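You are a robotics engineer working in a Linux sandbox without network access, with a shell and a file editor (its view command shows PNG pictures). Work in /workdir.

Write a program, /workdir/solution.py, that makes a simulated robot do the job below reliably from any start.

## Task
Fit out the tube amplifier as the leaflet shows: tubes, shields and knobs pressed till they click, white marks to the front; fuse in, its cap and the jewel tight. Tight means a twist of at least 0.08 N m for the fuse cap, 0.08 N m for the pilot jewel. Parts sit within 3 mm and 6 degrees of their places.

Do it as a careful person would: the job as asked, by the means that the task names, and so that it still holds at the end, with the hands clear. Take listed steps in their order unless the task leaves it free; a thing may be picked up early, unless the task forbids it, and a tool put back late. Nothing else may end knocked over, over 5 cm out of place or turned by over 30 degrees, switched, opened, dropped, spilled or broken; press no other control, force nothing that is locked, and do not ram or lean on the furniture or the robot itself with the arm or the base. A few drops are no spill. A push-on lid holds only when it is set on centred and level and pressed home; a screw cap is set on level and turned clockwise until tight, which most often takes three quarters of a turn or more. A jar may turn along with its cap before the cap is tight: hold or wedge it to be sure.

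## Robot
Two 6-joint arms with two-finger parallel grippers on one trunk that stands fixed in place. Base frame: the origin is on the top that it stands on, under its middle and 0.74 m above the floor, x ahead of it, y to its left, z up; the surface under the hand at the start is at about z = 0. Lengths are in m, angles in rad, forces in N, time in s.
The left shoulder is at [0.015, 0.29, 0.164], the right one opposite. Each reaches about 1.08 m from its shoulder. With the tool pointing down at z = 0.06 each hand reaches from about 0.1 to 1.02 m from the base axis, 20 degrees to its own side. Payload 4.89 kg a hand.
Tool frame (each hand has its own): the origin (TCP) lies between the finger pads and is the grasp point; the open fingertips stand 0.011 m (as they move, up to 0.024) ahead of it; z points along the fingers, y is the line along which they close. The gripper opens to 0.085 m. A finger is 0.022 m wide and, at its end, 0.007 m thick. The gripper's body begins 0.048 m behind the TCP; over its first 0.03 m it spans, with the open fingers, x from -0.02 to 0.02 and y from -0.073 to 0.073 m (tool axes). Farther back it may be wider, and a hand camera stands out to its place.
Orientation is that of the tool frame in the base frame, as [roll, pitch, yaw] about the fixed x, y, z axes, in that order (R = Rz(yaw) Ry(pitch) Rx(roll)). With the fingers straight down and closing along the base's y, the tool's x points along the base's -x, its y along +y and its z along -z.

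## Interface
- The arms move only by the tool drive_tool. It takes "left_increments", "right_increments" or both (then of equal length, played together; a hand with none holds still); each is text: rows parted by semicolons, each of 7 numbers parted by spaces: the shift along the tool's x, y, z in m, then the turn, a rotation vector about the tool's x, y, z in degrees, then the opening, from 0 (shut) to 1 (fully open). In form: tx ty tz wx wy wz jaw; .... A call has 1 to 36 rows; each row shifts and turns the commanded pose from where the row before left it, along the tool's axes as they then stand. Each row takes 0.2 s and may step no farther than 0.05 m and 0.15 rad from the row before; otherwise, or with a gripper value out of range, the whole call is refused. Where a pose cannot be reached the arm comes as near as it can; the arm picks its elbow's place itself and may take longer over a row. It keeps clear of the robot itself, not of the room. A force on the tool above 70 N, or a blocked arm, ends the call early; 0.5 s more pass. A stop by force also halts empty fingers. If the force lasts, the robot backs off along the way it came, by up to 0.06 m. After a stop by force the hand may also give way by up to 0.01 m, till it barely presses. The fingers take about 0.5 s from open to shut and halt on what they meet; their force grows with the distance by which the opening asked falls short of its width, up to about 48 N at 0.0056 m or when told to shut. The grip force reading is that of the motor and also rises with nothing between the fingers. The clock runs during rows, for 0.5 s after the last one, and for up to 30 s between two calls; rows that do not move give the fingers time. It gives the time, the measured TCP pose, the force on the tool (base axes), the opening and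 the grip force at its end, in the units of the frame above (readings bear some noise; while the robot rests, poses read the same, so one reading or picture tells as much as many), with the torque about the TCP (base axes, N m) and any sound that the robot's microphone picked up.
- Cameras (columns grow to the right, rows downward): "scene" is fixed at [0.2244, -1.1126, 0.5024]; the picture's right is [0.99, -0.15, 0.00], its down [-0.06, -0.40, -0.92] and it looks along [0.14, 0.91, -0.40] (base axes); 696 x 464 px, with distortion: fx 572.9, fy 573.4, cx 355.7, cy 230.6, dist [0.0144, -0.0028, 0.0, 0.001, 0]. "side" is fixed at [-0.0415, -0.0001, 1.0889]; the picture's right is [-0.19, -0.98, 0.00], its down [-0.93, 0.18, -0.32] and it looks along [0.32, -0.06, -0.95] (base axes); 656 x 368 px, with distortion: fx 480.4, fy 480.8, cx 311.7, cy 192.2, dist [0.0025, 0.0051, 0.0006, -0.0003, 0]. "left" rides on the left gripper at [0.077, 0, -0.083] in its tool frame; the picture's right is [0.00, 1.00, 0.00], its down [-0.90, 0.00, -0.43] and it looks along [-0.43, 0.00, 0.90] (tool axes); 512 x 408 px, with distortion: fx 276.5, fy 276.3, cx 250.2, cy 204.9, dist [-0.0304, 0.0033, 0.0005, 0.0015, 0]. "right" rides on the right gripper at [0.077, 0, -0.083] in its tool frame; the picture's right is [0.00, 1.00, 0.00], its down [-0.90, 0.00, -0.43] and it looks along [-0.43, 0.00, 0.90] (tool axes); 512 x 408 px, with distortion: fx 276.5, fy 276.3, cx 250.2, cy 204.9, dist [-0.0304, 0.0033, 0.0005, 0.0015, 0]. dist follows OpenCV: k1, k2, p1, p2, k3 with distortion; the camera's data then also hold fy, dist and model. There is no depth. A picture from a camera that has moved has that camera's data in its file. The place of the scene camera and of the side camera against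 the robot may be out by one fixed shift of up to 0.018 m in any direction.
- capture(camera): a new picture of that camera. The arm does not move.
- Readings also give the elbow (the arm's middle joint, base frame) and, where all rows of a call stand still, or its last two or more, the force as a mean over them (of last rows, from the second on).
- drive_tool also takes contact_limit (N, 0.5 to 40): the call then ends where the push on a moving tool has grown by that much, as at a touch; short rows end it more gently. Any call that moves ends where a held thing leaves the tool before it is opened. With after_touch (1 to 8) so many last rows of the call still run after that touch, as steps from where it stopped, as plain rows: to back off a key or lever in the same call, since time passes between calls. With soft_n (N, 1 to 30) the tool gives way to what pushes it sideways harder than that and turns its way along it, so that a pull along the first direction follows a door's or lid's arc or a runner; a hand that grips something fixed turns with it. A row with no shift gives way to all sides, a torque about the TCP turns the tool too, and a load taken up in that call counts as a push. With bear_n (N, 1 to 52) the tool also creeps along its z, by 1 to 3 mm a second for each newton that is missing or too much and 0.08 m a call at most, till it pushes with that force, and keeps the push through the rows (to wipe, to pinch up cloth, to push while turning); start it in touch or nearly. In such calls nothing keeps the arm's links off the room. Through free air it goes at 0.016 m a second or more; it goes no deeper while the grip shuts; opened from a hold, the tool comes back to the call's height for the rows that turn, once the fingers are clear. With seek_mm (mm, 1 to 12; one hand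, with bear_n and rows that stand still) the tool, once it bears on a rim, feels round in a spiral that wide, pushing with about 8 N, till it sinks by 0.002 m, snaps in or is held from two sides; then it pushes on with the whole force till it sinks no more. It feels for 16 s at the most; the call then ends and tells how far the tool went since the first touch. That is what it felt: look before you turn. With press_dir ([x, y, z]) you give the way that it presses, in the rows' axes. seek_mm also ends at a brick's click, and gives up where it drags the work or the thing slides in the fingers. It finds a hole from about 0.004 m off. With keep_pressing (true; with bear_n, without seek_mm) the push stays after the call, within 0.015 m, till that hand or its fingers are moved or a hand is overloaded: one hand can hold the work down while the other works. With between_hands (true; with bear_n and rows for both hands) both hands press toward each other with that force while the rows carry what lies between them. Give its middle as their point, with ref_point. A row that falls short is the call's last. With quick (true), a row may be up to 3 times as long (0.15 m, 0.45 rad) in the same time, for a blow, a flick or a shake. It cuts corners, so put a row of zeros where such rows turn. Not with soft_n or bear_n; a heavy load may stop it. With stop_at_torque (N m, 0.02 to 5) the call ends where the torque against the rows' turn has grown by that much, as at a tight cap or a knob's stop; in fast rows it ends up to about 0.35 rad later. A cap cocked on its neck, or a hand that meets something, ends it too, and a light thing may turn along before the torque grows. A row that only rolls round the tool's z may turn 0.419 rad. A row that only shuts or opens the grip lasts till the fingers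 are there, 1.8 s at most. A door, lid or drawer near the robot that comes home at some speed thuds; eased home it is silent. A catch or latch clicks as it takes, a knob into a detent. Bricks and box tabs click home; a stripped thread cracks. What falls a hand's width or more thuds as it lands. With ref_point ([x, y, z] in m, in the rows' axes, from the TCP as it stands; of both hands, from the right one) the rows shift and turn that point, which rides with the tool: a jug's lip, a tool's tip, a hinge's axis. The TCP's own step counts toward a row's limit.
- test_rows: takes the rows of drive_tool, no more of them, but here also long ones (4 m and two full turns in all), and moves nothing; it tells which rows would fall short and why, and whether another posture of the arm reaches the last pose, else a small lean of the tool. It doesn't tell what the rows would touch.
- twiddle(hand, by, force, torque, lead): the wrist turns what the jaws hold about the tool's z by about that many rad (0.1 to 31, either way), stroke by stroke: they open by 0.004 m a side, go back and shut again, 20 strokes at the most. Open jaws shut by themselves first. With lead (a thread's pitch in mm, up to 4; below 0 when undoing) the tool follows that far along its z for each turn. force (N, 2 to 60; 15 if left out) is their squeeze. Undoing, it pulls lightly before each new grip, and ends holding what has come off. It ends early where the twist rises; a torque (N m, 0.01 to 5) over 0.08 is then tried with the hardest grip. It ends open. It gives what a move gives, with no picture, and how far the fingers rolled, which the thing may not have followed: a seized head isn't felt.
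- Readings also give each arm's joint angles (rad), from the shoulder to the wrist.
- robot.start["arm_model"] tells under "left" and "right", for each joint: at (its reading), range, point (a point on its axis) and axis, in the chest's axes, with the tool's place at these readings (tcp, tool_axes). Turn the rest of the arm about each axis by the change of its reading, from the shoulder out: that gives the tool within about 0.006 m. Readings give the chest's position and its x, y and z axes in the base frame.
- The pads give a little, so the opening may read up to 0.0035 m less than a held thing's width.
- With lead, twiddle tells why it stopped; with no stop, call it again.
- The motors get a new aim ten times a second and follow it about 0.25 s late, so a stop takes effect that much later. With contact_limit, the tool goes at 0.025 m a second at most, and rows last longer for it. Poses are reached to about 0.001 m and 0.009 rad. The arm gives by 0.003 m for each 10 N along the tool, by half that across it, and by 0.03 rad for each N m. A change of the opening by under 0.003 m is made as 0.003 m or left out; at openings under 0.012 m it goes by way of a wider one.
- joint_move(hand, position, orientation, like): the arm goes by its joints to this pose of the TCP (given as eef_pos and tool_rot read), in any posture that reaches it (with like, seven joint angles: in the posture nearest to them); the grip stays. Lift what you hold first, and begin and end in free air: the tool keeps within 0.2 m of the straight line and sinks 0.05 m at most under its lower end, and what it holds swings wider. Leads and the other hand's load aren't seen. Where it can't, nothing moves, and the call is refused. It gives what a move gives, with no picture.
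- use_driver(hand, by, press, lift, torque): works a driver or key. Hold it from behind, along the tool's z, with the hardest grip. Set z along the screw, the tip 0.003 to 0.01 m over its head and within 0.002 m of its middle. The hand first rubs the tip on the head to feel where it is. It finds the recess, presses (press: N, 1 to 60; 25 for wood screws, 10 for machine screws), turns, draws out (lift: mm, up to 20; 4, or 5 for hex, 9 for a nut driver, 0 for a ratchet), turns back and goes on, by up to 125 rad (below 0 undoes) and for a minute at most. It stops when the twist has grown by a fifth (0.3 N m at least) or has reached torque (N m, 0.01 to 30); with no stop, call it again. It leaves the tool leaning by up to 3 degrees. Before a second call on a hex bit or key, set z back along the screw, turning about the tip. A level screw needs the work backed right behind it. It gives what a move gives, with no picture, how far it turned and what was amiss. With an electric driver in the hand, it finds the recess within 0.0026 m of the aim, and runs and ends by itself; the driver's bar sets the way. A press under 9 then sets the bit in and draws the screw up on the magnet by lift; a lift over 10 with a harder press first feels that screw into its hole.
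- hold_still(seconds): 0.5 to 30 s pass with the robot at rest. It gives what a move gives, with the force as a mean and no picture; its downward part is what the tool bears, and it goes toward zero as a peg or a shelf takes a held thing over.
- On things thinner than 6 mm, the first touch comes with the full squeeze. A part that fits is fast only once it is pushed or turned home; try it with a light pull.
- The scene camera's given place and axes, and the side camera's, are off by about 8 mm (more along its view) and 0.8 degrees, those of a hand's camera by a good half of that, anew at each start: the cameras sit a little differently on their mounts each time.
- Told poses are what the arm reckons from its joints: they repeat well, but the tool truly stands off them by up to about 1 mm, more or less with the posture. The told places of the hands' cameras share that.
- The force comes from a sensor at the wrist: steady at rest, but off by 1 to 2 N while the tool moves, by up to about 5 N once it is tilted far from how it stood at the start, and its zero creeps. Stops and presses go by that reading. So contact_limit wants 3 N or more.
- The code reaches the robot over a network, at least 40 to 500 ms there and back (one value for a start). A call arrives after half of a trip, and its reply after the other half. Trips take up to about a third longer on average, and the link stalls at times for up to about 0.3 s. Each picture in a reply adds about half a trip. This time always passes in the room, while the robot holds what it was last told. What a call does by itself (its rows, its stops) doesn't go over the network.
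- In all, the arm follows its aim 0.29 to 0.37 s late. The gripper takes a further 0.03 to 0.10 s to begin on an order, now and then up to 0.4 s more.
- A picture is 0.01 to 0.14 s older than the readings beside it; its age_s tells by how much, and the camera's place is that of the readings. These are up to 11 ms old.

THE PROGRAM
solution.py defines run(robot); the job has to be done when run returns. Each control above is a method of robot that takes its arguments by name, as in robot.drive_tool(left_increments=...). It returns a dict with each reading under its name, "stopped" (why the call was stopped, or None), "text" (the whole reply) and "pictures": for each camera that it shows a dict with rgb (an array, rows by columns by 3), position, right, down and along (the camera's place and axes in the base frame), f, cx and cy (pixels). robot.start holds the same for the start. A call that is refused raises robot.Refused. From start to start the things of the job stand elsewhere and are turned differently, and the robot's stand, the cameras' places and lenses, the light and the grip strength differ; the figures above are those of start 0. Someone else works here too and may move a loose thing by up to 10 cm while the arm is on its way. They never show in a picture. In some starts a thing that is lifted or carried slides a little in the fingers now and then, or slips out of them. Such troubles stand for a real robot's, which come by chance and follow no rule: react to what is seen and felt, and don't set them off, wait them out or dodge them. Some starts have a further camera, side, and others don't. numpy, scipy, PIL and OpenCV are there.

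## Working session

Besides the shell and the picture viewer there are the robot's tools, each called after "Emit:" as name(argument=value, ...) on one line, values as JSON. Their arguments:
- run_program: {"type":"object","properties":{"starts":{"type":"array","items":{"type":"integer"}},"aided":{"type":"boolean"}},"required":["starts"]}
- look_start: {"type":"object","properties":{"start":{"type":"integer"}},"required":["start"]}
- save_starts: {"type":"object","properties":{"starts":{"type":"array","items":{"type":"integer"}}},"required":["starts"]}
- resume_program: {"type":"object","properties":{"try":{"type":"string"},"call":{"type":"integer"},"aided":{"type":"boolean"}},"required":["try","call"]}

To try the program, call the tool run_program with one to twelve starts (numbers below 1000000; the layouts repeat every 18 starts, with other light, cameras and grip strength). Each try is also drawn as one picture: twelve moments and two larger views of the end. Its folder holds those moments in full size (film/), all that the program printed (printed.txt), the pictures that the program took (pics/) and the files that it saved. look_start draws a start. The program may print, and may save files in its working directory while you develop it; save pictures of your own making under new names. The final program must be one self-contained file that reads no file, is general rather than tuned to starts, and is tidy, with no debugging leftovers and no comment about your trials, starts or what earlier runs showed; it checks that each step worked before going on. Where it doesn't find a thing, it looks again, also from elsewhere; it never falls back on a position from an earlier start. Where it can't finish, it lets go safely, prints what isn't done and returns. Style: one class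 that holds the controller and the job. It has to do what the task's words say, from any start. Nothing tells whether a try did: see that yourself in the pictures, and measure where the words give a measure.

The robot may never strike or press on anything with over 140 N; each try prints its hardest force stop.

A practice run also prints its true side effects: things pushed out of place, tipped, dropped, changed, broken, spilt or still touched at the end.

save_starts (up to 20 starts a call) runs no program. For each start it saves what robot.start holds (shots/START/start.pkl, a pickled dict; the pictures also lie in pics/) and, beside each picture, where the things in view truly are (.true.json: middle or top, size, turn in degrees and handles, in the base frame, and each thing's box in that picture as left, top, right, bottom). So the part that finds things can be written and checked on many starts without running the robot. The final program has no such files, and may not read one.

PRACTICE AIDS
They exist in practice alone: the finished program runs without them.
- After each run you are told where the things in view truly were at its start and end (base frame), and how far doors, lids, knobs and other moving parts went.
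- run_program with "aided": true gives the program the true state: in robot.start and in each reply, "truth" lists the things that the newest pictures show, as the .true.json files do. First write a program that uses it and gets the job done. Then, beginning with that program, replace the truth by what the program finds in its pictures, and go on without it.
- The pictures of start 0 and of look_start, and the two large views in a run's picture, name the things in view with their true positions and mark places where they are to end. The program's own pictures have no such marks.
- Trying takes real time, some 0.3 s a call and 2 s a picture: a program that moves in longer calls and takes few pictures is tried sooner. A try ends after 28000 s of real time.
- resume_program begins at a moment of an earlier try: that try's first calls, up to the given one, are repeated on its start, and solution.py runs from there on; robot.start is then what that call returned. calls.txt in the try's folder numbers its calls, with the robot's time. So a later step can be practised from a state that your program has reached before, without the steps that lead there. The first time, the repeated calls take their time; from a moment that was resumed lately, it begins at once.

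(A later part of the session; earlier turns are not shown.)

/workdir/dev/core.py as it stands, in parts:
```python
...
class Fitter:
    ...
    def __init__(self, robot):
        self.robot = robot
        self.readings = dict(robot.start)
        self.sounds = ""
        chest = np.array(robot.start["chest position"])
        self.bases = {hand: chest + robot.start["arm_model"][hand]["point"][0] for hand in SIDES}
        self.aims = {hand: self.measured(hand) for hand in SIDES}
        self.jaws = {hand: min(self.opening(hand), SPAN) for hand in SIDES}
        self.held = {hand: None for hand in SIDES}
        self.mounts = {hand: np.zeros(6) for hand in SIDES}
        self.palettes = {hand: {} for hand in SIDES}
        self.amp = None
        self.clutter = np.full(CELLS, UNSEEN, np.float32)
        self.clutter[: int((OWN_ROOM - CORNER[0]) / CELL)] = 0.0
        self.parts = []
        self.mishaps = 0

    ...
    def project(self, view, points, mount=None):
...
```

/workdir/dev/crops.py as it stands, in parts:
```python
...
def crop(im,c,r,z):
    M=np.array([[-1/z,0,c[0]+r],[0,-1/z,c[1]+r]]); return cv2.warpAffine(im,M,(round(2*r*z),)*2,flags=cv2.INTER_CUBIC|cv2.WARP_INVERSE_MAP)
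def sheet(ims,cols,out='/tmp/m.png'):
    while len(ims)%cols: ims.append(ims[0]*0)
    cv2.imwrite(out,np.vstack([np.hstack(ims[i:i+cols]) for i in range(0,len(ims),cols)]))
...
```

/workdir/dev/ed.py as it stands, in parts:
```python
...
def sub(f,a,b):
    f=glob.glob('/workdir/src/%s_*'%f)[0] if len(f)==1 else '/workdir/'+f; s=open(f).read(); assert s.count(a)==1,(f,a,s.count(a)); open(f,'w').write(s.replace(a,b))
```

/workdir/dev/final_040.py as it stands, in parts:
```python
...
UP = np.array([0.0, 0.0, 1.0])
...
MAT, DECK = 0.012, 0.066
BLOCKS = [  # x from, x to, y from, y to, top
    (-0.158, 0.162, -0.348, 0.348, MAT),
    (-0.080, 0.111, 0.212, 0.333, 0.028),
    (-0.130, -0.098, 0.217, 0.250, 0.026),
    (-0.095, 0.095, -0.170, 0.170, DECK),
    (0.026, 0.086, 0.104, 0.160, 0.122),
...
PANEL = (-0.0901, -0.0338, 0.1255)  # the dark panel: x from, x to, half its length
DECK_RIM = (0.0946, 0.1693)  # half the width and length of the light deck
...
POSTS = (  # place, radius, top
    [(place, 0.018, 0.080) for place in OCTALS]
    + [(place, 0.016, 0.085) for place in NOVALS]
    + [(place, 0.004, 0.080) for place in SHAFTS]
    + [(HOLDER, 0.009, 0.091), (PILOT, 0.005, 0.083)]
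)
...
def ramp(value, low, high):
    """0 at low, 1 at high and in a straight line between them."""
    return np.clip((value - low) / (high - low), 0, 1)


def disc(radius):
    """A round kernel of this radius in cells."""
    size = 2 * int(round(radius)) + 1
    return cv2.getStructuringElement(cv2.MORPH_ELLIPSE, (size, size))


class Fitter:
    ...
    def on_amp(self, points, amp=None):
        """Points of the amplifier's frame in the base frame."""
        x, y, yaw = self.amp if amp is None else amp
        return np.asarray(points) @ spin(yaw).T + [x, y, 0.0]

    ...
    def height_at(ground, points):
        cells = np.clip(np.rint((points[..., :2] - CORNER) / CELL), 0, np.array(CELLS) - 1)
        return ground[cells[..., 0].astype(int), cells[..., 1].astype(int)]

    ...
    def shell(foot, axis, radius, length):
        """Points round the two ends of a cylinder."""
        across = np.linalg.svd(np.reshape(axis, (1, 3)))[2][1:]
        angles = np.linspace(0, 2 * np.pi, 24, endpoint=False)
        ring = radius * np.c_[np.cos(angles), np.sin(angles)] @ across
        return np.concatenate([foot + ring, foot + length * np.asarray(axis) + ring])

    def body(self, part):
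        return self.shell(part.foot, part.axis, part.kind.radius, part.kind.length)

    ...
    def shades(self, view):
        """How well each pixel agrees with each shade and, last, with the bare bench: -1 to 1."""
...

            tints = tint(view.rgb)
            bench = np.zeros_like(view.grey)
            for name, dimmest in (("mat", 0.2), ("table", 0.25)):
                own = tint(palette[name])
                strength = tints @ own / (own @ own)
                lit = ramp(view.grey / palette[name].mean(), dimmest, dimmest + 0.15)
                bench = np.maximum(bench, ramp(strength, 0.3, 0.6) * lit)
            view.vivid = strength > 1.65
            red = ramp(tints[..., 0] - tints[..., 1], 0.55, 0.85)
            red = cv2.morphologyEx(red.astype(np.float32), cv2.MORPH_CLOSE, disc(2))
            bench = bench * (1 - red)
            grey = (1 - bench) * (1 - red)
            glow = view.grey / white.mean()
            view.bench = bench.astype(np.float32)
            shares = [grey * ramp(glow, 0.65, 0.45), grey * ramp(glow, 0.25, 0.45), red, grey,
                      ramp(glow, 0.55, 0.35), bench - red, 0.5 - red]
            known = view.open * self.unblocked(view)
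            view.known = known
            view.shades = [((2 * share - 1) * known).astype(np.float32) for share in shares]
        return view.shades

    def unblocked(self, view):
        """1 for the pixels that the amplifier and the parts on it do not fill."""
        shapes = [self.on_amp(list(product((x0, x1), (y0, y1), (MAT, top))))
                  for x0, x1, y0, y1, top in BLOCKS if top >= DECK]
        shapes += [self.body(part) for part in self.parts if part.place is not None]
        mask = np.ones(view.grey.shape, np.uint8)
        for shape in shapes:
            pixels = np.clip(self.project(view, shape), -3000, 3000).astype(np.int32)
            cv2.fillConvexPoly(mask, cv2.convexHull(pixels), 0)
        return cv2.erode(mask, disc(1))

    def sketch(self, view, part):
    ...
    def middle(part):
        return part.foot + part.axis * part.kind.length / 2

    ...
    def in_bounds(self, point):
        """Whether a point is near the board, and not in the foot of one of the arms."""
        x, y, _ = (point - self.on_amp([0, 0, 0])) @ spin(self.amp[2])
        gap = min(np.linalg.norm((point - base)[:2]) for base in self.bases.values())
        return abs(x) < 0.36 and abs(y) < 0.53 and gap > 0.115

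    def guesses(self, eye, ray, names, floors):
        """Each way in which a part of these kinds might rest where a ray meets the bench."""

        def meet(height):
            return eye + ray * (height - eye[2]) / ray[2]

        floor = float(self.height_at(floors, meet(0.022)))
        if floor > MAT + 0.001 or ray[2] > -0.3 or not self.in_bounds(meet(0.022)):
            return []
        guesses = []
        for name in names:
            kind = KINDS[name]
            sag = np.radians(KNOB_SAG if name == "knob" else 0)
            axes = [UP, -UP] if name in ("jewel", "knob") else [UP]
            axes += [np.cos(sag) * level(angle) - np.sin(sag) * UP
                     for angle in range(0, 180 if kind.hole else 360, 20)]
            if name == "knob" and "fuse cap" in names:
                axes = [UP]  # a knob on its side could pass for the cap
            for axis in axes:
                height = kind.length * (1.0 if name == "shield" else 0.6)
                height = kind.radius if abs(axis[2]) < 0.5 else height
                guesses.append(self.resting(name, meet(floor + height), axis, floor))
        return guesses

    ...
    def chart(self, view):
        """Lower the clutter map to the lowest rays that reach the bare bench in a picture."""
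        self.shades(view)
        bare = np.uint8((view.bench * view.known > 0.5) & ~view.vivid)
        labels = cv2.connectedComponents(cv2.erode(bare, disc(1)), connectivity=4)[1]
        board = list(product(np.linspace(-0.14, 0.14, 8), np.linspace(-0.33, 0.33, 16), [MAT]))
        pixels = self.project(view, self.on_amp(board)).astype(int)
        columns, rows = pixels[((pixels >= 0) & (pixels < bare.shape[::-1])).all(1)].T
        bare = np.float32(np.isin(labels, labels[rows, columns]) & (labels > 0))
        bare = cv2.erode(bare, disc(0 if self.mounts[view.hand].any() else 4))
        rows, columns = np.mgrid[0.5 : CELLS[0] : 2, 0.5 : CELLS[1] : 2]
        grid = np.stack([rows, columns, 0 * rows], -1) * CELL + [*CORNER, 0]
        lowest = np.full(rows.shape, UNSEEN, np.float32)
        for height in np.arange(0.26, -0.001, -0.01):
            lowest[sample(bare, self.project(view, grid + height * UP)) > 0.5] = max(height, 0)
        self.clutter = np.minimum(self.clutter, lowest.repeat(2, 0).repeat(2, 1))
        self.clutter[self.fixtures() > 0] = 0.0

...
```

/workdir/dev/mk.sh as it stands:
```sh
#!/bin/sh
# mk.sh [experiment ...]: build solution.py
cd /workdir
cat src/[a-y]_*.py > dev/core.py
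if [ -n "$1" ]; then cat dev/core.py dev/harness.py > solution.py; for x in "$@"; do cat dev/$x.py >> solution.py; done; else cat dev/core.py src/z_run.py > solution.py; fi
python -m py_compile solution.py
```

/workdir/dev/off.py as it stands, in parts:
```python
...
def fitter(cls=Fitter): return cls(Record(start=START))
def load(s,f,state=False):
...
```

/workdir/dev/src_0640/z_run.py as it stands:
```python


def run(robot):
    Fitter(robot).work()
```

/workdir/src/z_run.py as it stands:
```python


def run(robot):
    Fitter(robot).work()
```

```bash
cd /workdir; cat dev/harness.py dev/x3.py dev/x7.py dev/t4.py; ls runs | sed 's/_start.*//' | sort | uniq -c | tr '\n' ' '
```

```text
import builtins, pickle, time, traceback
def log(*a):
    with open('log.txt','a') as f: builtins.print(*a,file=f)
NAMES={'rectifier':'rectifier tube','power tube':'power tube','preamp tube':'preamp tube','shield':'tube shield','fuse':'glass fuse','fuse cap':'fuse cap','jewel':'pilot jewel','knob':'amplifier knob'}
class Dev(Fitter):
    n=0; tag='v'; keep=True
    def view_of(s,hand,picture):
        v=super().view_of(hand,picture); s.n+=1; v.n=s.n
        if s.keep:
            pic=dict(picture); rgb=pic.pop('rgb'); name='v%03d_%s'%(s.n,s.tag); cv2.imwrite(name+'.png',rgb[...,::-1])
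            h=s.held[hand]
            pickle.dump(dict(pic=pic,hand=hand,read={k:x for k,x in s.readings.items() if k not in('pictures','arm_model')},mounts=dict(s.mounts),amp=s.amp,
                hold=None if h is None else dict(name=h.part.name,foot=h.foot,axis=h.axis),
                parts=[{k:x for k,x in vars(p).items() if k!='kind'} for p in s.parts]),open(name+'.pkl','wb'))
        return v
    def t(s): return round(s.readings['time_s'],1)
def desc(p): return '%s foot%s ax%s mark %s sc %.2f'%(p.name,(p.foot*1000).round(1),p.axis.round(2),None if p.mark is None else round(float(wrap(p.mark)),1),p.score)
def ps(g): return None if g is None else '%s y%.0f t%.0f'%((g.point*1000).round(1),wrap(g.yaw),g.tilt)
np.set_printoptions(suppress=True,linewidth=200)
class Job(Dev):
    TAGS=('survey','find_mark','find_posture','pick','insert','align','calibrate')
    def L(s,*a): log('%6.1f #%d'%(s.t(),s.robot.n),*a)
    def tr(s,p):
        T=[t for t in s.readings.get('truth') or [] if t['name']==NAMES[p.name]]
        if not T: return ''
        m=s.middle(p); t=min(T,key=lambda t:np.linalg.norm(m-t['centre']))
        return '| truth d%s mark %.0f T%d'%(((m-t['centre'])*1000).round(1),wrap(t['yaw']-90),t['tilt'])
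    def survey(s,h,**k):
        s.tag='survey'; super().survey(h,**k); s.L('survey',h,'amp',s.amp.round(4))
        for p in s.parts:
            if p.place is None and s.hand_for(p.name)==h: log('      ',desc(p))
    def calibrate(s,h): s.tag='cal'; k=s.keep; s.keep=False; super().calibrate(h); s.keep=k
    def examine(s,h,p):
        s.tag='exam'
        try: super().examine(h,p)
        finally: s.L(' examined',desc(p),s.tr(p))
    def read_end(s,v,p): e=super().read_end(v,p); s.L('   end v%d %.2f cos %.2f'%(v.n,e,(s.eye(v)[0]-p.foot)@p.axis/np.linalg.norm(s.eye(v)[0]-p.foot))); return e
    def read_mark(s,v,p): m=super().read_mark(v,p); s.L('   mark v%d %s %.1f/%.2f'%(v.n,s.tag,wrap(m[0]),m[1]),s.tr(p) if hasattr(p,'name') else ''); return m
    def plan(s,h,p,place):
        c=time.process_time(); n=s.robot.n; g,aim=super().plan(h,p,place); s.L(' plan',p.name,place,ps(g),aim,'cpu %.1f calls %d'%(time.process_time()-c,s.robot.n-n)); return g,aim
    def adopt(s,p,fits):
        r=super().adopt(p,fits)
        if s.tag=='pick' or not r: s.L('   seen' if r else '   NOT SEEN v%d %.2f'%(s.n,max([f.score for f in fits],default=0)),desc(p),s.tr(p))
        return r
    def last_look(s,h,p,g): s.tag='pick'; return super().last_look(h,p,g)
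    def pick(s,h,p,g):
        r=super().pick(h,p,g); s.L(' picked',r,'open',s.opening(h),'foot',(s.held[h].foot*1000).round(1)); return r
    def set_down(s,h,g): s.L(' set down',ps(g)); super().set_down(h,g)
    def insert(s,h,place,g): s.tag='insert'; s.L(' insert',ps(g)); super().insert(h,place,g)
    def track_amp(s,h,v):
        a=s.amp.copy(); n=s.n; super().track_amp(h,v); d=s.amp-a
        if s.n>n or np.hypot(*d[:2])>.001: s.L('   amp moved',(d[:2]*1000).round(1),d[2].round(2),'extra views',s.n-n)
    def align(s,h,p): s.tag='align'; super().align(h,p)
    def feel(s,h,g):
        r=super().feel(h,g)
        if r or s.held[h]: s.L('   feel',r,((s.measured(h)[0]-g.point)*1000).round(1),'F',s.force(h))
        return r
    def play(s,h,rows,**o):
        r=super().play(h,rows,**o)
        s.strokes=getattr(s,'strokes',0)+1 if o.get('bear_n')==4 else getattr(s,'strokes',0)*('contact_limit' not in o)
        if o.get('bear_n')==4 and not r and s.strokes>1 and abs(s.twist(h))<.06 and np.abs(s.force(h)).max()<12: return r
        if 'bear_n' in o or 'stop_at_torque' in o or (r and 'contact_limit' not in o):
            s.L('   ',{k:v for k,v in o.items() if k!='press_dir'},(s.measured(h)[0]*1000).round(1),'y%.1f'%wrap(s.where(h).yaw),'F',s.force(h),'Tz',s.twist(h),(r or '')[-70:],'CLICK' if s.clicked() else '')
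        return r
    def tighten(s,h,l,z): y=s.where(h).yaw; r=super().tighten(h,l,z); s.L('   tighten',r,'strokes',s.strokes,'zero',z,'Tz',s.twist(h),'turn %.1f'%wrap(y-s.where(h).yaw)); return r
    def note(s,reply):
        for l in reply['text'].splitlines():
            if 'heard' in l and 'snap' not in l: s.L('   !!',l)
        return super().note(reply)
    def fit(s,h,p,place):
        s.L('FIT',desc(p),place)
        pickle.dump({k:v for k,v in vars(s).items() if k not in('robot','readings')},open('state%04d.pkl'%s.robot.n,'wb'))
        try: r=super().fit(h,p,place)
        except Exception as e: s.L('TROUBLE',repr(e),traceback.format_exc().splitlines()[-7:-1:2]); raise
        s.L('DONE' if r else 'NOT FAST',p.name); return r
class Counted:
    def __init__(s,r): s.r=r; s.n=0; s.start=r.start; s.Refused=r.Refused
    def __getattr__(s,k):
        def f(**a): s.n+=1; return getattr(s.r,k)(**a)
        return f
def verdict(s):
    if 'truth' not in s.robot.start: return
    s.keep=False; s.view_from('right',s.on_amp([0,0,0]),.54,0,25)
    T={(t['name'],*t['centre']):t for t in s.readings.get('truth') or []}
    ch=[t for t in T.values() if 'chassis' in t['name']] or [dict(centre=[*s.amp[:2].round(4),0],yaw=round(s.amp[2]-90,1))]
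    a=np.array(ch[0]['centre'])*[1,1,0]; out=[]; Z={'rectifier':.105,'power tube':.113,'preamp tube':.096,'shield':.102,'fuse':.09,'fuse cap':.098,'jewel':.08,'knob':.079}
    for n,k in KINDS.items():
        for pl in k.places:
            ts=[t for t in T.values() if t['name']==NAMES[n]]; goal=a+spin(ch[0]['yaw']+90)@[*pl,Z[n]]
            t=min(ts,key=lambda t:np.linalg.norm(goal-t['centre']),default=None)
            if t is None or np.linalg.norm(goal-t['centre'])>.02: out.append('' if n in('preamp tube','fuse') and t is None else n[:4]+':?'); continue
            d=(t['centre']-goal)*1000; e=wrap(t['yaw']-ch[0]['yaw']) if k.mark else 0
            if np.abs(d).max()>1.6 or abs(d[2])>.6 or abs(e)>2.5 or t['tilt']>1: out.append('%s:%s/%d/T%d'%(n[:4],d.round(0),e,t['tilt']))
    s.L('VERDICT amp',ch[0]['centre'],ch[0]['yaw'],' '.join(filter(None,out)))
def run(robot):
    s=Job(Counted(robot))
    try: s.work()
    except Exception: log(traceback.format_exc()); raise
    s.L('END cpu',round(time.process_time())); verdict(s)

DROP=('fuse cap','jewel','knob')
class Drop(Job):
    drops=0; armed=False
    def pick(s,h,p,g):
        r=super().pick(h,p,g); s.armed=p.name in DROP and s.mishaps<(4 if p.name=='knob' else 1) and s.rng.random()<(.6 if p.name=='knob' else 1); return r
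    def move(s,h,poses,step=.04):
        if s.armed and s.held[h] is not None and len(poses)>4:
            s.armed=False; k=int(s.rng.integers(1,max(2,int(len(poses)*.7))))
            super().move(h,poses[:k],step); j=s.jaws[h]; at=s.measured(h)[0]; s.pause(h,2,jaw=s.held[h].width+.012); s.pause(h,2,jaw=0.)
            s.L('!! dropped',s.held[h].part.name,'at',at.round(3)); raise RuntimeError('it was dropped')
        return super().move(h,poses,step)
    def survey(s,h,**k):
        super().survey(h,**k)
        T=[t for t in s.readings.get('truth') or [] if t['name'] in [NAMES[n] for n in DROP] and (t['tilt']>5 or t['centre'][2]>.03)]
        log('       truth',[(t['name'][-5:],t['centre'],t['tilt']) for t in T])
    def work(s):
        for name in DROP:
            try: s.fit_all(name)
            except RuntimeError as e: s.L('TROUBLE GAVE UP',name,e); s.let_go('right')
        s.park('right')
def run(robot):
    s=Drop(Counted(robot)); s.rng=np.random.default_rng(int(abs(robot.start['left_eef_pos'][1])*1e4))
    try: s.work()
    except Exception: log(traceback.format_exc()); raise
    s.L('END')
"""t4.py run-pattern...: every large survey after a drop, replayed; lists misses and false finds"""
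from crops import *
from multiprocessing import Pool
INV={v:k for k,v in NAMES.items()}
def groups(run):
    G=[]; last=-9
    for f in sorted(glob.glob(run+'/v*survey.png')):
        n=int(os.path.basename(f)[1:4])
        if n!=last+1: G.append([])
        G[-1].append(f); last=n
    return G
def d(p): return '%s%s%.2f'%(p.name[:3]+p.name[5:6],'^v-'[0 if p.axis[2]>.5 else 1 if p.axis[2]<-.5 else 2],p.score)
def setup(files):
    s=fitter(); vs=[load(s,f,True) for f in files]; fitted=[p for p in s.parts if p.place is not None]; s.parts=fitted
    hand=vs[0].hand; names=[n for n in KINDS if s.hand_for(n)==hand and sum(p.name==n for p in fitted)<len(KINDS[n].places)]
    T={}
    for v in vs:
        for t in v.truth or []:
            if INV.get(t['name']) in names and all(np.linalg.norm(s.middle(p)-t['centre'])>.008 for p in fitted):
                T={k:x for k,x in T.items() if np.hypot(k[0]-t['centre'][0],k[1]-t['centre'][1])>.012}; T[tuple(t['centre'][:2])]=t
    return s,vs,names,list(T.values())
def one(files):
    s,vs,names,T=setup(files); F=s.detect_racked(vs,names)+s.detect(vs,names); out=[]; used=set()
    for t in T:
        rel=(np.array(t['centre'])-s.on_amp([0,0,0]))@spin(s.amp[2]); n=INV[t['name']]
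        near=sorted([(i,p) for i,p in enumerate(F) if np.linalg.norm(s.middle(p)[:2]-t['centre'][:2])<.022],key=lambda x:-x[1].score); used|={i for i,p in near}
        p=near[0][1] if near else None; err=0 if p is None else 1000*np.linalg.norm(s.middle(p)-t['centre'])
        bad=p is None or p.name!=n or err>5 or p.score<p.kind.scores[0]+.03
        if bad or rel[2]>.06 or (abs(rel[0])<.13 and abs(rel[1])<.205): out.append('%s%s T%d %s: %s/%.0f'%('!'*bad,n,t['tilt'],(rel*1000).round().astype(int),p and d(p),err))
    other=sorted([p for i,p in enumerate(F) if i not in used and p.score>p.kind.scores[0]-.05],key=lambda p:-p.score)
    return '%s/%s n%d %s | %s'%(files[0].split('/')[2].replace('_start','/'),os.path.basename(files[0])[1:4],len(vs),'; '.join(out),' '.join(d(p)+str(((s.middle(p)-s.on_amp([0,0,0]))*1000).astype(int)) for p in other[:2]))
if __name__=='__main__':
    jobs=[]
    for a in sys.argv[1:]:
        a,_,at=a.partition(':')
        for run in sorted(glob.glob('../runs/'+a.replace('/','_start'))):
            G=groups(run); jobs+=[g for g in G if int(os.path.basename(g[0])[1:4])==int(at)] if at else [max(G[::-1],key=len)]
    for line in Pool(2).imap(one,jobs): print(line)
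      1 003       1 004       1 005       1 006       1 007       1 008       1 009       1 010       1 011       1 012       1 013       2 014       2 015      10 016       1 017       8 018       1 019       2 020       2 021      10 022       2 023       2 024       2 025       1 026       2 027       8 028       1 029       1 030       4 031      12 032       1 033       1 034      12 035       6 036       8 037      12 038       2 039      12 040 
```

```bash
cd /workdir/dev; cat crops.py off.py vw.py | head -80; for r in 113 124 130 140 141; do echo == $r; grep -n "dropped\|truth \[\|GAVE" ../runs/037_start$r/log.txt | cut -c1-250 | tail -8; ls ../runs/037_start$r/v*.png | wc -l; done
```

```text
from off import *
def near_truth(s,v,name):
    ts=[t for t in v.truth if t['name']==NAMES[name]]
    if not ts: return None
    return min(ts,key=lambda t:np.linalg.norm(s.project(v,np.array(t['centre']))-v.middle))
TAGS={k.replace(' ',''):k for k in NAMES}
def tagname(f):
    t=os.path.basename(f)[5:-4]; return TAGS[t.rstrip('L')]
def crop(im,c,r,z):
    M=np.array([[-1/z,0,c[0]+r],[0,-1/z,c[1]+r]]); return cv2.warpAffine(im,M,(round(2*r*z),)*2,flags=cv2.INTER_CUBIC|cv2.WARP_INVERSE_MAP)
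def sheet(ims,cols,out='/tmp/m.png'):
    while len(ims)%cols: ims.append(ims[0]*0)
    cv2.imwrite(out,np.vstack([np.hstack(ims[i:i+cols]) for i in range(0,len(ims),cols)]))
if __name__=='__main__':
    r=int(sys.argv[1]); z=float(sys.argv[2]); cols=int(sys.argv[3]); ims=[]; s=fitter()
    for f in filter(os.path.exists,sys.argv[4:]):
        v=load(s,f,True); t=near_truth(s,v,tagname(f)); c=v.middle if t is None else s.project(v,np.array(t['centre']))
        im=crop((255*(v.raw[...,::-1]/255)**0.7).astype(np.uint8),c,r,z); d=s.eye(v)[0]-(t['centre'] if t else 0)
        cv2.putText(im,'%s %s y%d T%d'%(f.split('start')[1][:2],os.path.basename(f)[1:4],wrap(t['yaw']-bearing(d)),t['tilt']) if t else '-',(2,11),0,0.4,(0,255,255)); ims.append(im)
    sheet(ims,cols)
"""offline access to saved views"""
import sys,glob,pickle,numpy as np,cv2,os
sys.path.insert(0,'/workdir/dev')
from core import *
import core
START=pickle.load(open("/workdir/shots/0/start.pkl","rb"))
NAMES={'rectifier':'rectifier tube','power tube':'power tube','preamp tube':'preamp tube','shield':'tube shield','fuse':'glass fuse','fuse cap':'fuse cap','jewel':'pilot jewel','knob':'amplifier knob'}
def fitter(cls=Fitter): return cls(Record(start=START))
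def load(s,f,state=False):
    d=pickle.load(open(f[:-4]+'.pkl','rb')); pic=dict(d['pic']); pic['rgb']=cv2.imread(f[:-4]+'.png')[...,::-1]
    s.readings.update(d['read'])
    if state:
        s.mounts=d['mounts']; s.amp=d['amp']; s.parts=[Record(kind=KINDS[p['name']],**p) for p in d['parts']]
    h=d['hold']; s.held={k:None for k in SIDES}
    if h: s.held[d['hand']]=Record(part=Record(name=h['name'],kind=KINDS[h['name']]),foot=h['foot'],axis=h['axis'])
    v=s.view_of(d['hand'],pic); v.truth=d['read'].get('truth'); v.raw=pic['rgb']; v.d=d; v.file=f
    return v
"""vw.py cols scale run:n ... : saved views, upright"""
from crops import *
ims=[]
for a in sys.argv[3:]:
    run,n=a.split(':'); f=glob.glob('/workdir/runs/%s/v%03d_*.png'%(run.replace('/','_start'),int(n)))[0]
    im=cv2.resize(cv2.imread(f)[::-1,::-1],None,fx=float(sys.argv[2]),fy=float(sys.argv[2])); cv2.putText(im,a+os.path.basename(f)[4:-4],(3,12),0,.45,(255,255,0)); ims.append(im)
sheet(ims,int(sys.argv[1]))
== 113
154:       truth [('e cap', [0.302, 0.132, 0.098], 0), ('jewel', [0.302, -0.132, 0.08], 0), (' knob', [0.264, -0.08, 0.077], 7), (' knob', [0.338, -0.203, 0.022], 180), (' knob', [0.25, 0.093, 0.079], 0)]
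163:1195.5 #699 !! dropped knob at [ 0.297 -0.265  0.127]
164:1195.5 #699 TROUBLE RuntimeError('it was dropped') ['  File "solution.py", line 430, in travel', '    ~~~~~~~~~^^^^^^^^^^^^^', "    s.L('!! dropped',s.held[h].part.name,'at',at.round(3)); raise RuntimeError('it was dropped')"]
171:       truth [('e cap', [0.302, 0.132, 0.098], 0), ('jewel', [0.302, -0.132, 0.08], 0), (' knob', [0.264, -0.08, 0.077], 7), (' knob', [0.338, -0.203, 0.022], 180), (' knob', [0.25, 0.093, 0.079], 0)]
181:       truth [('e cap', [0.302, 0.132, 0.098], 0), ('jewel', [0.302, -0.132, 0.08], 0), (' knob', [0.264, -0.08, 0.077], 7), (' knob', [0.338, -0.203, 0.022], 180), (' knob', [0.25, 0.093, 0.079], 0)]
208:       truth [('e cap', [0.302, 0.132, 0.098], 0), ('jewel', [0.302, -0.132, 0.08], 0), (' knob', [0.264, -0.08, 0.077], 7), (' knob', [0.338, -0.203, 0.022], 180), (' knob', [0.25, 0.031, 0.079], 0), (' knob', [0.25, 0.093, 0.079], 0)]
217:       truth [('e cap', [0.302, 0.132, 0.098], 0), ('jewel', [0.302, -0.132, 0.08], 0), (' knob', [0.264, -0.08, 0.077], 7), (' knob', [0.338, -0.203, 0.022], 180), (' knob', [0.25, 0.031, 0.079], 0), (' knob', [0.25, 0.093, 0.079], 0)]
221:1955.8 #1068 TROUBLE GAVE UP knob there is no way to take the knob
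208
== 124
241:       truth [('e cap', [0.359, -0.201, 0.022], 89), (' knob', [0.356, -0.156, 0.022], 180), (' knob', [0.3, 0.081, 0.079], 0), (' knob', [0.303, -0.069, 0.076], 0)]
250:1844.9 #965 !! dropped knob at [ 0.29  -0.124  0.131]
251:1844.9 #965 TROUBLE RuntimeError('it was dropped') ['  File "solution.py", line 430, in travel', '    ~~~~~~~~~^^^^^^^^^^^^^', "    s.L('!! dropped',s.held[h].part.name,'at',at.round(3)); raise RuntimeError('it was dropped')"]
256:       truth [('e cap', [0.359, -0.201, 0.022], 89), (' knob', [0.294, -0.179, 0.023], 101), (' knob', [0.356, -0.156, 0.022], 180), (' knob', [0.3, 0.081, 0.079], 0), (' knob', [0.303, -0.069, 0.076], 0)]
261:       truth [('e cap', [0.359, -0.201, 0.022], 89), (' knob', [0.294, -0.179, 0.023], 101), (' knob', [0.356, -0.156, 0.022], 180), (' knob', [0.3, 0.081, 0.079], 0), (' knob', [0.303, -0.069, 0.076], 0)]
266:       truth [('e cap', [0.359, -0.201, 0.022], 89), (' knob', [0.294, -0.179, 0.023], 101), (' knob', [0.356, -0.156, 0.022], 180), (' knob', [0.3, 0.081, 0.079], 0), (' knob', [0.303, -0.069, 0.076], 0)]
271:       truth [('e cap', [0.359, -0.201, 0.022], 89), (' knob', [0.294, -0.179, 0.023], 101), (' knob', [0.356, -0.156, 0.022], 180), (' knob', [0.3, 0.081, 0.079], 0), (' knob', [0.303, -0.069, 0.076], 0)]
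272:2433.6 #1254 TROUBLE GAVE UP knob no knob was found
360
== 130
214:1456.2 #644 TROUBLE RuntimeError('it was dropped') ['  File "solution.py", line 430, in travel', '    ~~~~~~~~~^^^^^^^^^^^^^', "    s.L('!! dropped',s.held[h].part.name,'at',at.round(3)); raise RuntimeError('it was dropped')"]
222:       truth [('jewel', [0.352, -0.183, 0.08], 0), (' knob', [0.344, -0.209, 0.076], 0), (' knob', [0.3, -0.082, 0.079], 0)]
231:1653.9 #739 !! dropped knob at [ 0.391 -0.306  0.179]
232:1653.9 #739 TROUBLE RuntimeError('it was dropped') ['  File "solution.py", line 430, in travel', '    ~~~~~~~~~^^^^^^^^^^^^^', "    s.L('!! dropped',s.held[h].part.name,'at',at.round(3)); raise RuntimeError('it was dropped')"]
240:       truth [('jewel', [0.352, -0.183, 0.08], 0), (' knob', [0.344, -0.209, 0.076], 0), (' knob', [0.3, -0.082, 0.079], 0)]
276:       truth [('jewel', [0.352, -0.182, 0.08], 0), (' knob', [0.344, -0.209, 0.076], 0), (' knob', [0.3, -0.081, 0.079], 0), (' knob', [0.3, 0.043, 0.079], 0)]
287:       truth [('jewel', [0.352, -0.182, 0.08], 0), (' knob', [0.344, -0.209, 0.076], 0), (' knob', [0.3, -0.081, 0.079], 0), (' knob', [0.3, 0.043, 0.079], 0)]
292:2338.9 #1043 TROUBLE GAVE UP knob there is no way to take the knob
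240
== 140
148:1989.0 #893 !! dropped knob at [ 0.297 -0.267  0.128]
149:1989.0 #893 TROUBLE RuntimeError('it was dropped') ['  File "solution.py", line 430, in travel', '    ~~~~~~~~~^^^^^^^^^^^^^', "    s.L('!! dropped',s.held[h].part.name,'at',at.round(3)); raise RuntimeError('it was dropped')"]
158:       truth [('e cap', [0.394, -0.061, 0.079], 0), ('jewel', [0.302, -0.133, 0.08], 0), (' knob', [0.279, -0.322, 0.023], 101)]
171:       truth [('e cap', [0.394, -0.061, 0.079], 0), ('jewel', [0.302, -0.133, 0.08], 0), (' knob', [0.279, -0.322, 0.023], 101)]
202:       truth [('e cap', [0.394, -0.061, 0.079], 0), ('jewel', [0.302, -0.133, 0.08], 0), (' knob', [0.25, 0.092, 0.079], 0), (' knob', [0.279, -0.322, 0.023], 101)]
230:       truth [('e cap', [0.394, -0.061, 0.079], 0), ('jewel', [0.302, -0.132, 0.08], 0), (' knob', [0.25, 0.093, 0.079], 0), (' knob', [0.25, 0.031, 0.079], 0), (' knob', [0.279, -0.322, 0.023], 101)]
241:       truth [('e cap', [0.394, -0.061, 0.079], 0), ('jewel', [0.302, -0.132, 0.08], 0), (' knob', [0.25, 0.093, 0.079], 0), (' knob', [0.25, 0.031, 0.079], 0), (' knob', [0.279, -0.322, 0.023], 101)]
246:3097.5 #1370 TROUBLE GAVE UP knob there is no way to take the knob
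349
== 141
212:1496.8 #790 TROUBLE RuntimeError('it was dropped') ['  File "solution.py", line 430, in travel', '    ~~~~~~~~~^^^^^^^^^^^^^', "    s.L('!! dropped',s.held[h].part.name,'at',at.round(3)); raise RuntimeError('it was dropped')"]
217:       truth [('jewel', [0.43, -0.175, 0.023], 123), (' knob', [0.324, -0.065, 0.076], 0), (' knob', [0.3, 0.193, 0.079], 0)]
226:1673.8 #881 !! dropped knob at [0.303 0.042 0.172]
227:1673.8 #881 TROUBLE RuntimeError('it was dropped') ['  File "solution.py", line 430, in travel', '    ~~~~~~~~~^^^^^^^^^^^^^', "    s.L('!! dropped',s.held[h].part.name,'at',at.round(3)); raise RuntimeError('it was dropped')"]
231:       truth [('jewel', [0.43, -0.175, 0.023], 123), (' knob', [0.302, 0.041, 0.076], 0), (' knob', [0.324, -0.065, 0.076], 0), (' knob', [0.3, 0.193, 0.079], 0)]
253:       truth [('jewel', [0.43, -0.175, 0.023], 123), (' knob', [0.302, 0.041, 0.076], 0), (' knob', [0.3, 0.131, 0.079], 0), (' knob', [0.324, -0.065, 0.076], 0), (' knob', [0.3, 0.193, 0.079], 0)]
256:       truth [('jewel', [0.43, -0.175, 0.023], 123), (' knob', [0.302, 0.041, 0.076], 0), (' knob', [0.3, 0.131, 0.079], 0), (' knob', [0.324, -0.065, 0.076], 0), (' knob', [0.3, 0.193, 0.079], 0)]
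257:2263.8 #1198 TROUBLE GAVE UP knob a pose is out of reach
324
```

```bash
cd /workdir/dev; cat > a.py <<'EOF'
from crops import *
cases=[('037/113',(.264,-.08,.077)),('037/124',(.303,-.069,.076)),('037/130',(.344,-.209,.076)),('037/141',(.324,-.065,.076)),('037/141',(.302,.041,.076)),('037/140',(.394,-.061,.079))]
ims=[]
for run,p in cases:
    fs=sorted(glob.glob('../runs/'+run.replace('/','_start')+'/v*.png'))[-110:]
    s=fitter(); C=[]
    for f in fs:
        d=pickle.load(open(f[:-4]+'.pkl','rb'))
        if d['hand']!='right': continue
        pic=d['pic']; e=np.array(pic['position']); r=np.array(p)-e; dist=np.linalg.norm(r)
        if r@pic['along']/dist>.8 and -r[2]/dist>.55 and any(np.linalg.norm(np.array(t['centre'])-p)<.004 for t in d['read'].get('truth') or []): C.append((dist,f))
    C.sort(); C=C[:12:2]
    row=[]
    for dist,f in C:
        v=load(s,f,True); c=s.project(v,np.array(p)); r=int(.05/dist*276)
        im=cv2.resize(crop(v.raw[...,::-1].copy(),c,r,3),(200,200),interpolation=cv2.INTER_AREA); cv2.putText(im,'%s %s %.2f'%(run[4:],os.path.basename(f)[1:4],dist),(2,11),0,.4,(0,255,255)); row.append(im)
    row+=[np.zeros((200,200,3),np.uint8)]*(6-len(row)); ims+=row
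sheet(ims,6)
EOF
rm -f /tmp/m.png; timeout 300 python a.py
```

```text
(no output)
```

View /tmp/m.png

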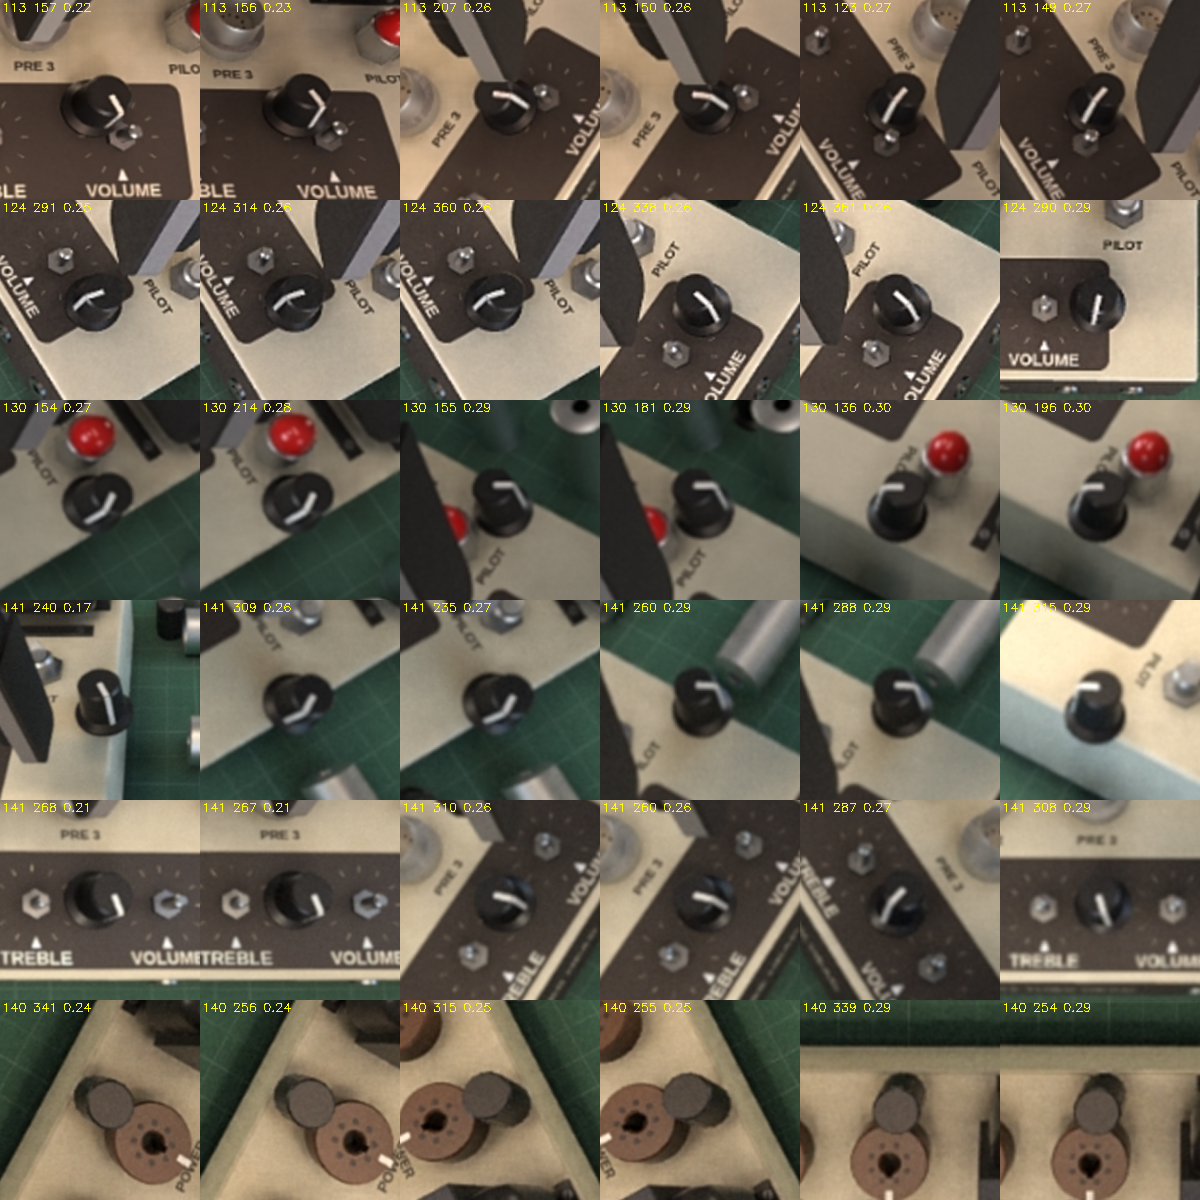

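```bash
cd /workdir; rm -rf dev/src_1010; cp -r src dev/src_1010; cd dev; cat ed.py
cat > a.py <<'EOF'
from ed import sub
sub('e_parts','''            view.vivid = strength > 1.65
''','''            known = view.open * self.unblocked(view)
            deck = self.covered(view, [self.face(-DECK_RIM[0], *DECK_RIM)])
            panel = cv2.dilate(self.covered(view, [self.face(*PANEL)]), disc(1))
            view.foreign = (strength > 1.65) | (deck > 0)
            for zone, dimmest in ((deck > panel, 0.35), (panel > 0, 0.62)):
                if (zone * known).any():
                    usual = np.median(view.grey[zone * known > 0])
                    bench[zone] = ramp(view.grey[zone] / usual, dimmest, dimmest + 0.2)
''')
sub('e_parts','''            known = view.open * self.unblocked(view)
            view.known = known
''','''            view.known = known
''')
sub('e_parts','''    def unblocked(self, view):
        """1 for the pixels that the amplifier and the parts on it do not fill."""
        shapes = [self.on_amp(list(product((x0, x1), (y0, y1), (MAT, top))))
                  for x0, x1, y0, y1, top in BLOCKS if top >= DECK]
        shapes += [self.body(part) for part in self.parts if part.place is not None]
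        mask = np.ones(view.grey.shape, np.uint8)
        for shape in shapes:
            pixels = np.clip(self.project(view, shape), -3000, 3000).astype(np.int32)
            cv2.fillConvexPoly(mask, cv2.convexHull(pixels), 0)
        return cv2.erode(mask, disc(1))
''','''    def covered(self, view, shapes):
        """1 for the pixels within the hull of any of these sets of points."""
        mask = np.zeros(view.grey.shape, np.uint8)
        for shape in shapes:
            pixels = np.clip(self.project(view, shape), -3000, 3000).astype(np.int32)
            cv2.fillConvexPoly(mask, cv2.convexHull(pixels), 1)
        return mask

    def face(self, front, back, half, heights=(DECK,)):
        """Points round a rectangle that lies across the amplifier's middle."""
        return self.on_amp(list(product(np.linspace(front, back, 5), np.linspace(-half, half, 9), heights)))

    def unblocked(self, view):
        """1 for the pixels that the amplifier's walls and what is fixed on its deck do not fill."""
        rim = (-DECK_RIM[0], *DECK_RIM)
        walls = self.covered(view, [self.face(*rim, (MAT, DECK))])
        walls -= walls & self.covered(view, [self.face(*rim)])
        shapes = [self.on_amp(list(product((x0, x1), (y0, y1), (DECK, top))))
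                  for x0, x1, y0, y1, top in BLOCKS if top > DECK]
        shapes += [self.shell(self.on_amp([*place, DECK]), UP, radius, top - DECK)
                   for place, radius, top in POSTS]
        shapes += [self.body(part) for part in self.parts if part.place is not None]
        return 1 - cv2.dilate(walls | self.covered(view, shapes), disc(1))
''')
sub('f_survey','~view.vivid','~view.foreign')
sub('e_parts','''        floor = float(self.height_at(floors, meet(0.022)))
        if floor > MAT + 0.001 or ray[2] > -0.3 or not self.in_bounds(meet(0.022)):
            return []
''','''        spot = meet(DECK + 0.01 if self.height_at(floors, meet(DECK + 0.01)) > 0.06 else 0.022)
        floor = float(self.height_at(floors, spot))
        if min(abs(floor - level) for level in (0, MAT, DECK)) > 0.001 or floor > spot[2]:
            return []
        if ray[2] > -0.3 or not self.in_bounds(spot):
            return []
''')
EOF
python a.py; sh mk.sh; cat > p.py <<'EOF'
from crops import *
L=[('113',157),('113',123),('124',291),('124',290),('130',154),('141',268),('141',287),('140',341)]
ims=[]
for r,n in L:
    s=fitter(); f=glob.glob('../runs/037_start%s/v%03d_*.png'%(r,n))[0]; v=load(s,f,True); s.parts=[p for p in s.parts if p.place is not None]; s.shades(v)
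    b=np.dstack([v.bench*255]*3); b[v.known<.5]=(90,0,0)
    ims+=[cv2.resize(x[::-1,::-1].astype(np.uint8),None,fx=.75,fy=.75,interpolation=cv2.INTER_AREA) for x in (v.raw[...,::-1],b)]
sheet(ims,4)
EOF
rm -f /tmp/m.png; timeout 200 python p.py
```

```text
import glob
def sub(f,a,b):
    f=glob.glob('/workdir/src/%s_*'%f)[0] if len(f)==1 else '/workdir/'+f; s=open(f).read(); assert s.count(a)==1,(f,a,s.count(a)); open(f,'w').write(s.replace(a,b))Traceback (most recent call last):
  File "/workdir/dev/a.py", line 2, in <module>
    sub('e_parts','''            view.vivid = strength > 1.65
    ~~~^^^^^^^^^^^^^^^^^^^^^^^^^^^^^^^^^^^^^^^^^^^^^^^^^^^^^^
    ''','''            known = view.open * self.unblocked(view)
    ^^^^^^^^^^^^^^^^^^^^^^^^^^^^^^^^^^^^^^^^^^^^^^^^^^^^^^^^^^^
    ...<6 lines>...
                        bench[zone] = ramp(view.grey[zone] / usual, dimmest, dimmest + 0.2)
                        ^^^^^^^^^^^^^^^^^^^^^^^^^^^^^^^^^^^^^^^^^^^^^^^^^^^^^^^^^^^^^^^^^^^
    ''')
    ^^^^
  File "/workdir/dev/ed.py", line 3, in sub
    f=glob.glob('/workdir/src/%s_*'%f)[0] if len(f)==1 else '/workdir/'+f; s=open(f).read(); assert s.count(a)==1,(f,a,s.count(a)); open(f,'w').write(s.replace(a,b))
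                                                                             ~~~~^^^
FileNotFoundError: [Errno 2] No such file or directory: '/workdir/e_parts'
```

View /tmp/m.png

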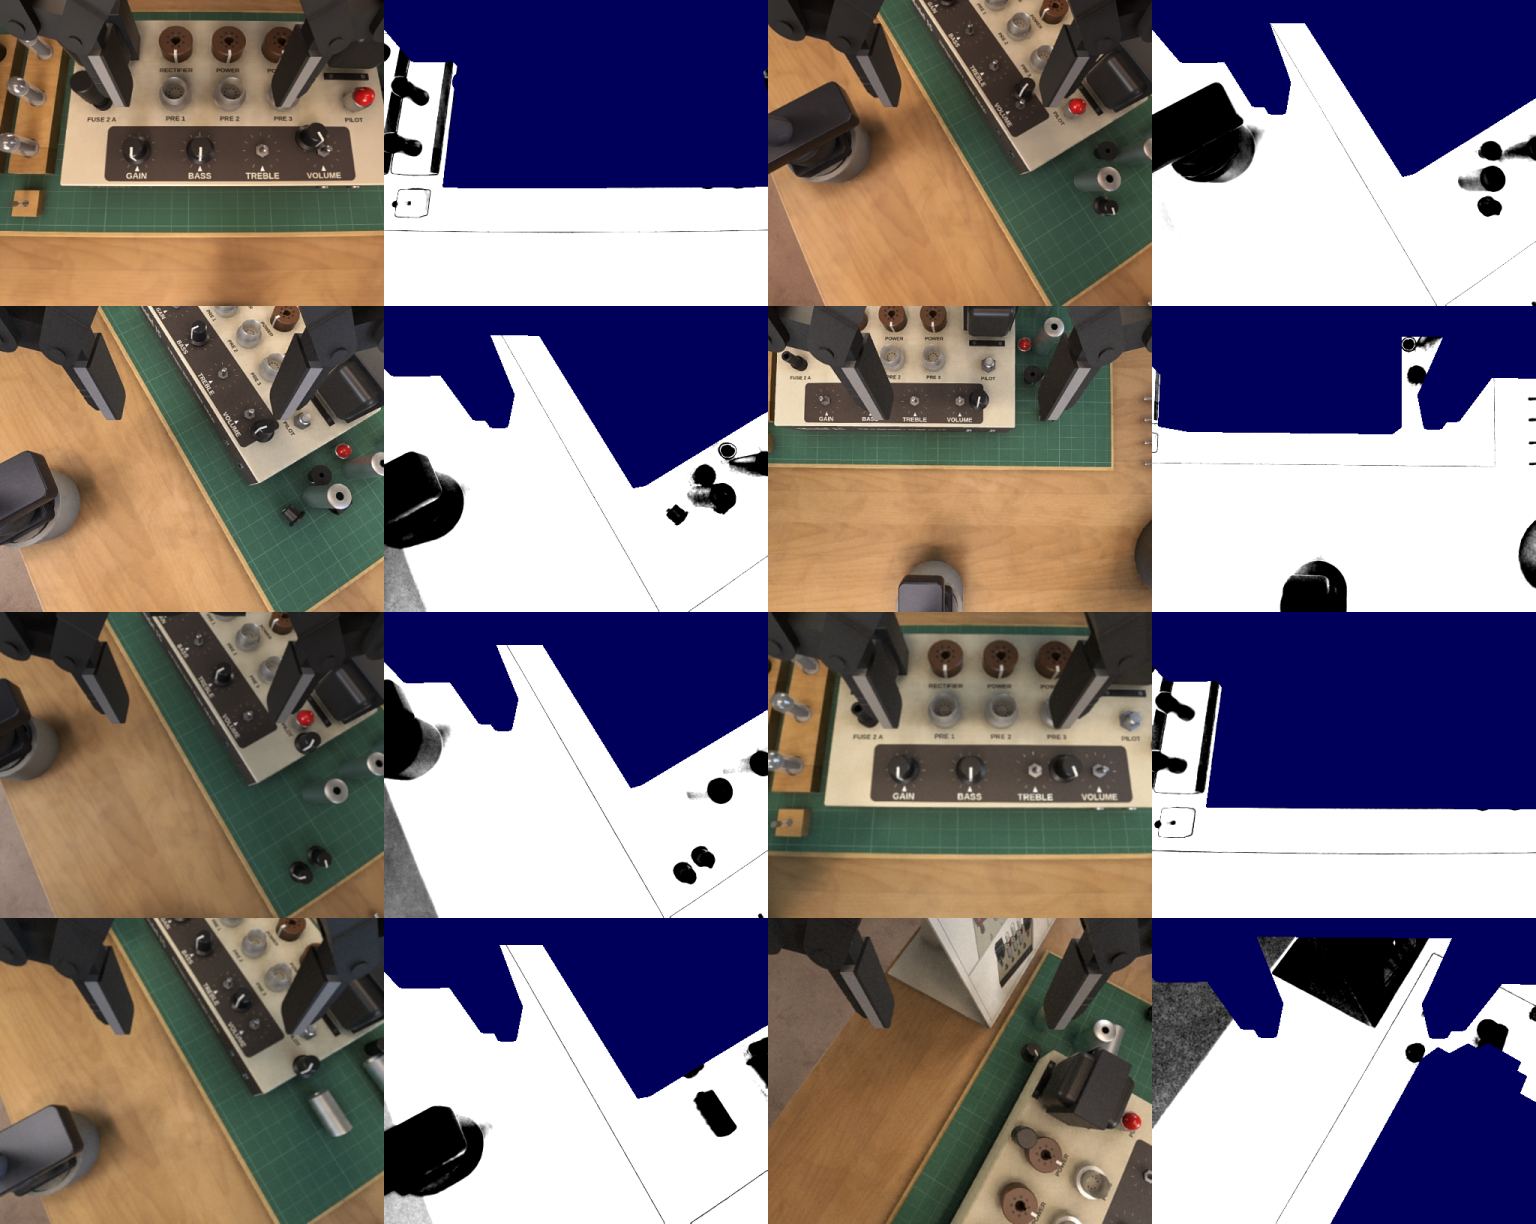

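```bash
cd /workdir/dev; sed -i "s/sub('e_parts'/sub('e'/; s/sub('f_survey'/sub('f'/" a.py; python a.py && sh mk.sh; rm -f /tmp/m.png; timeout 200 python p.py
```

```text
(no output)
```

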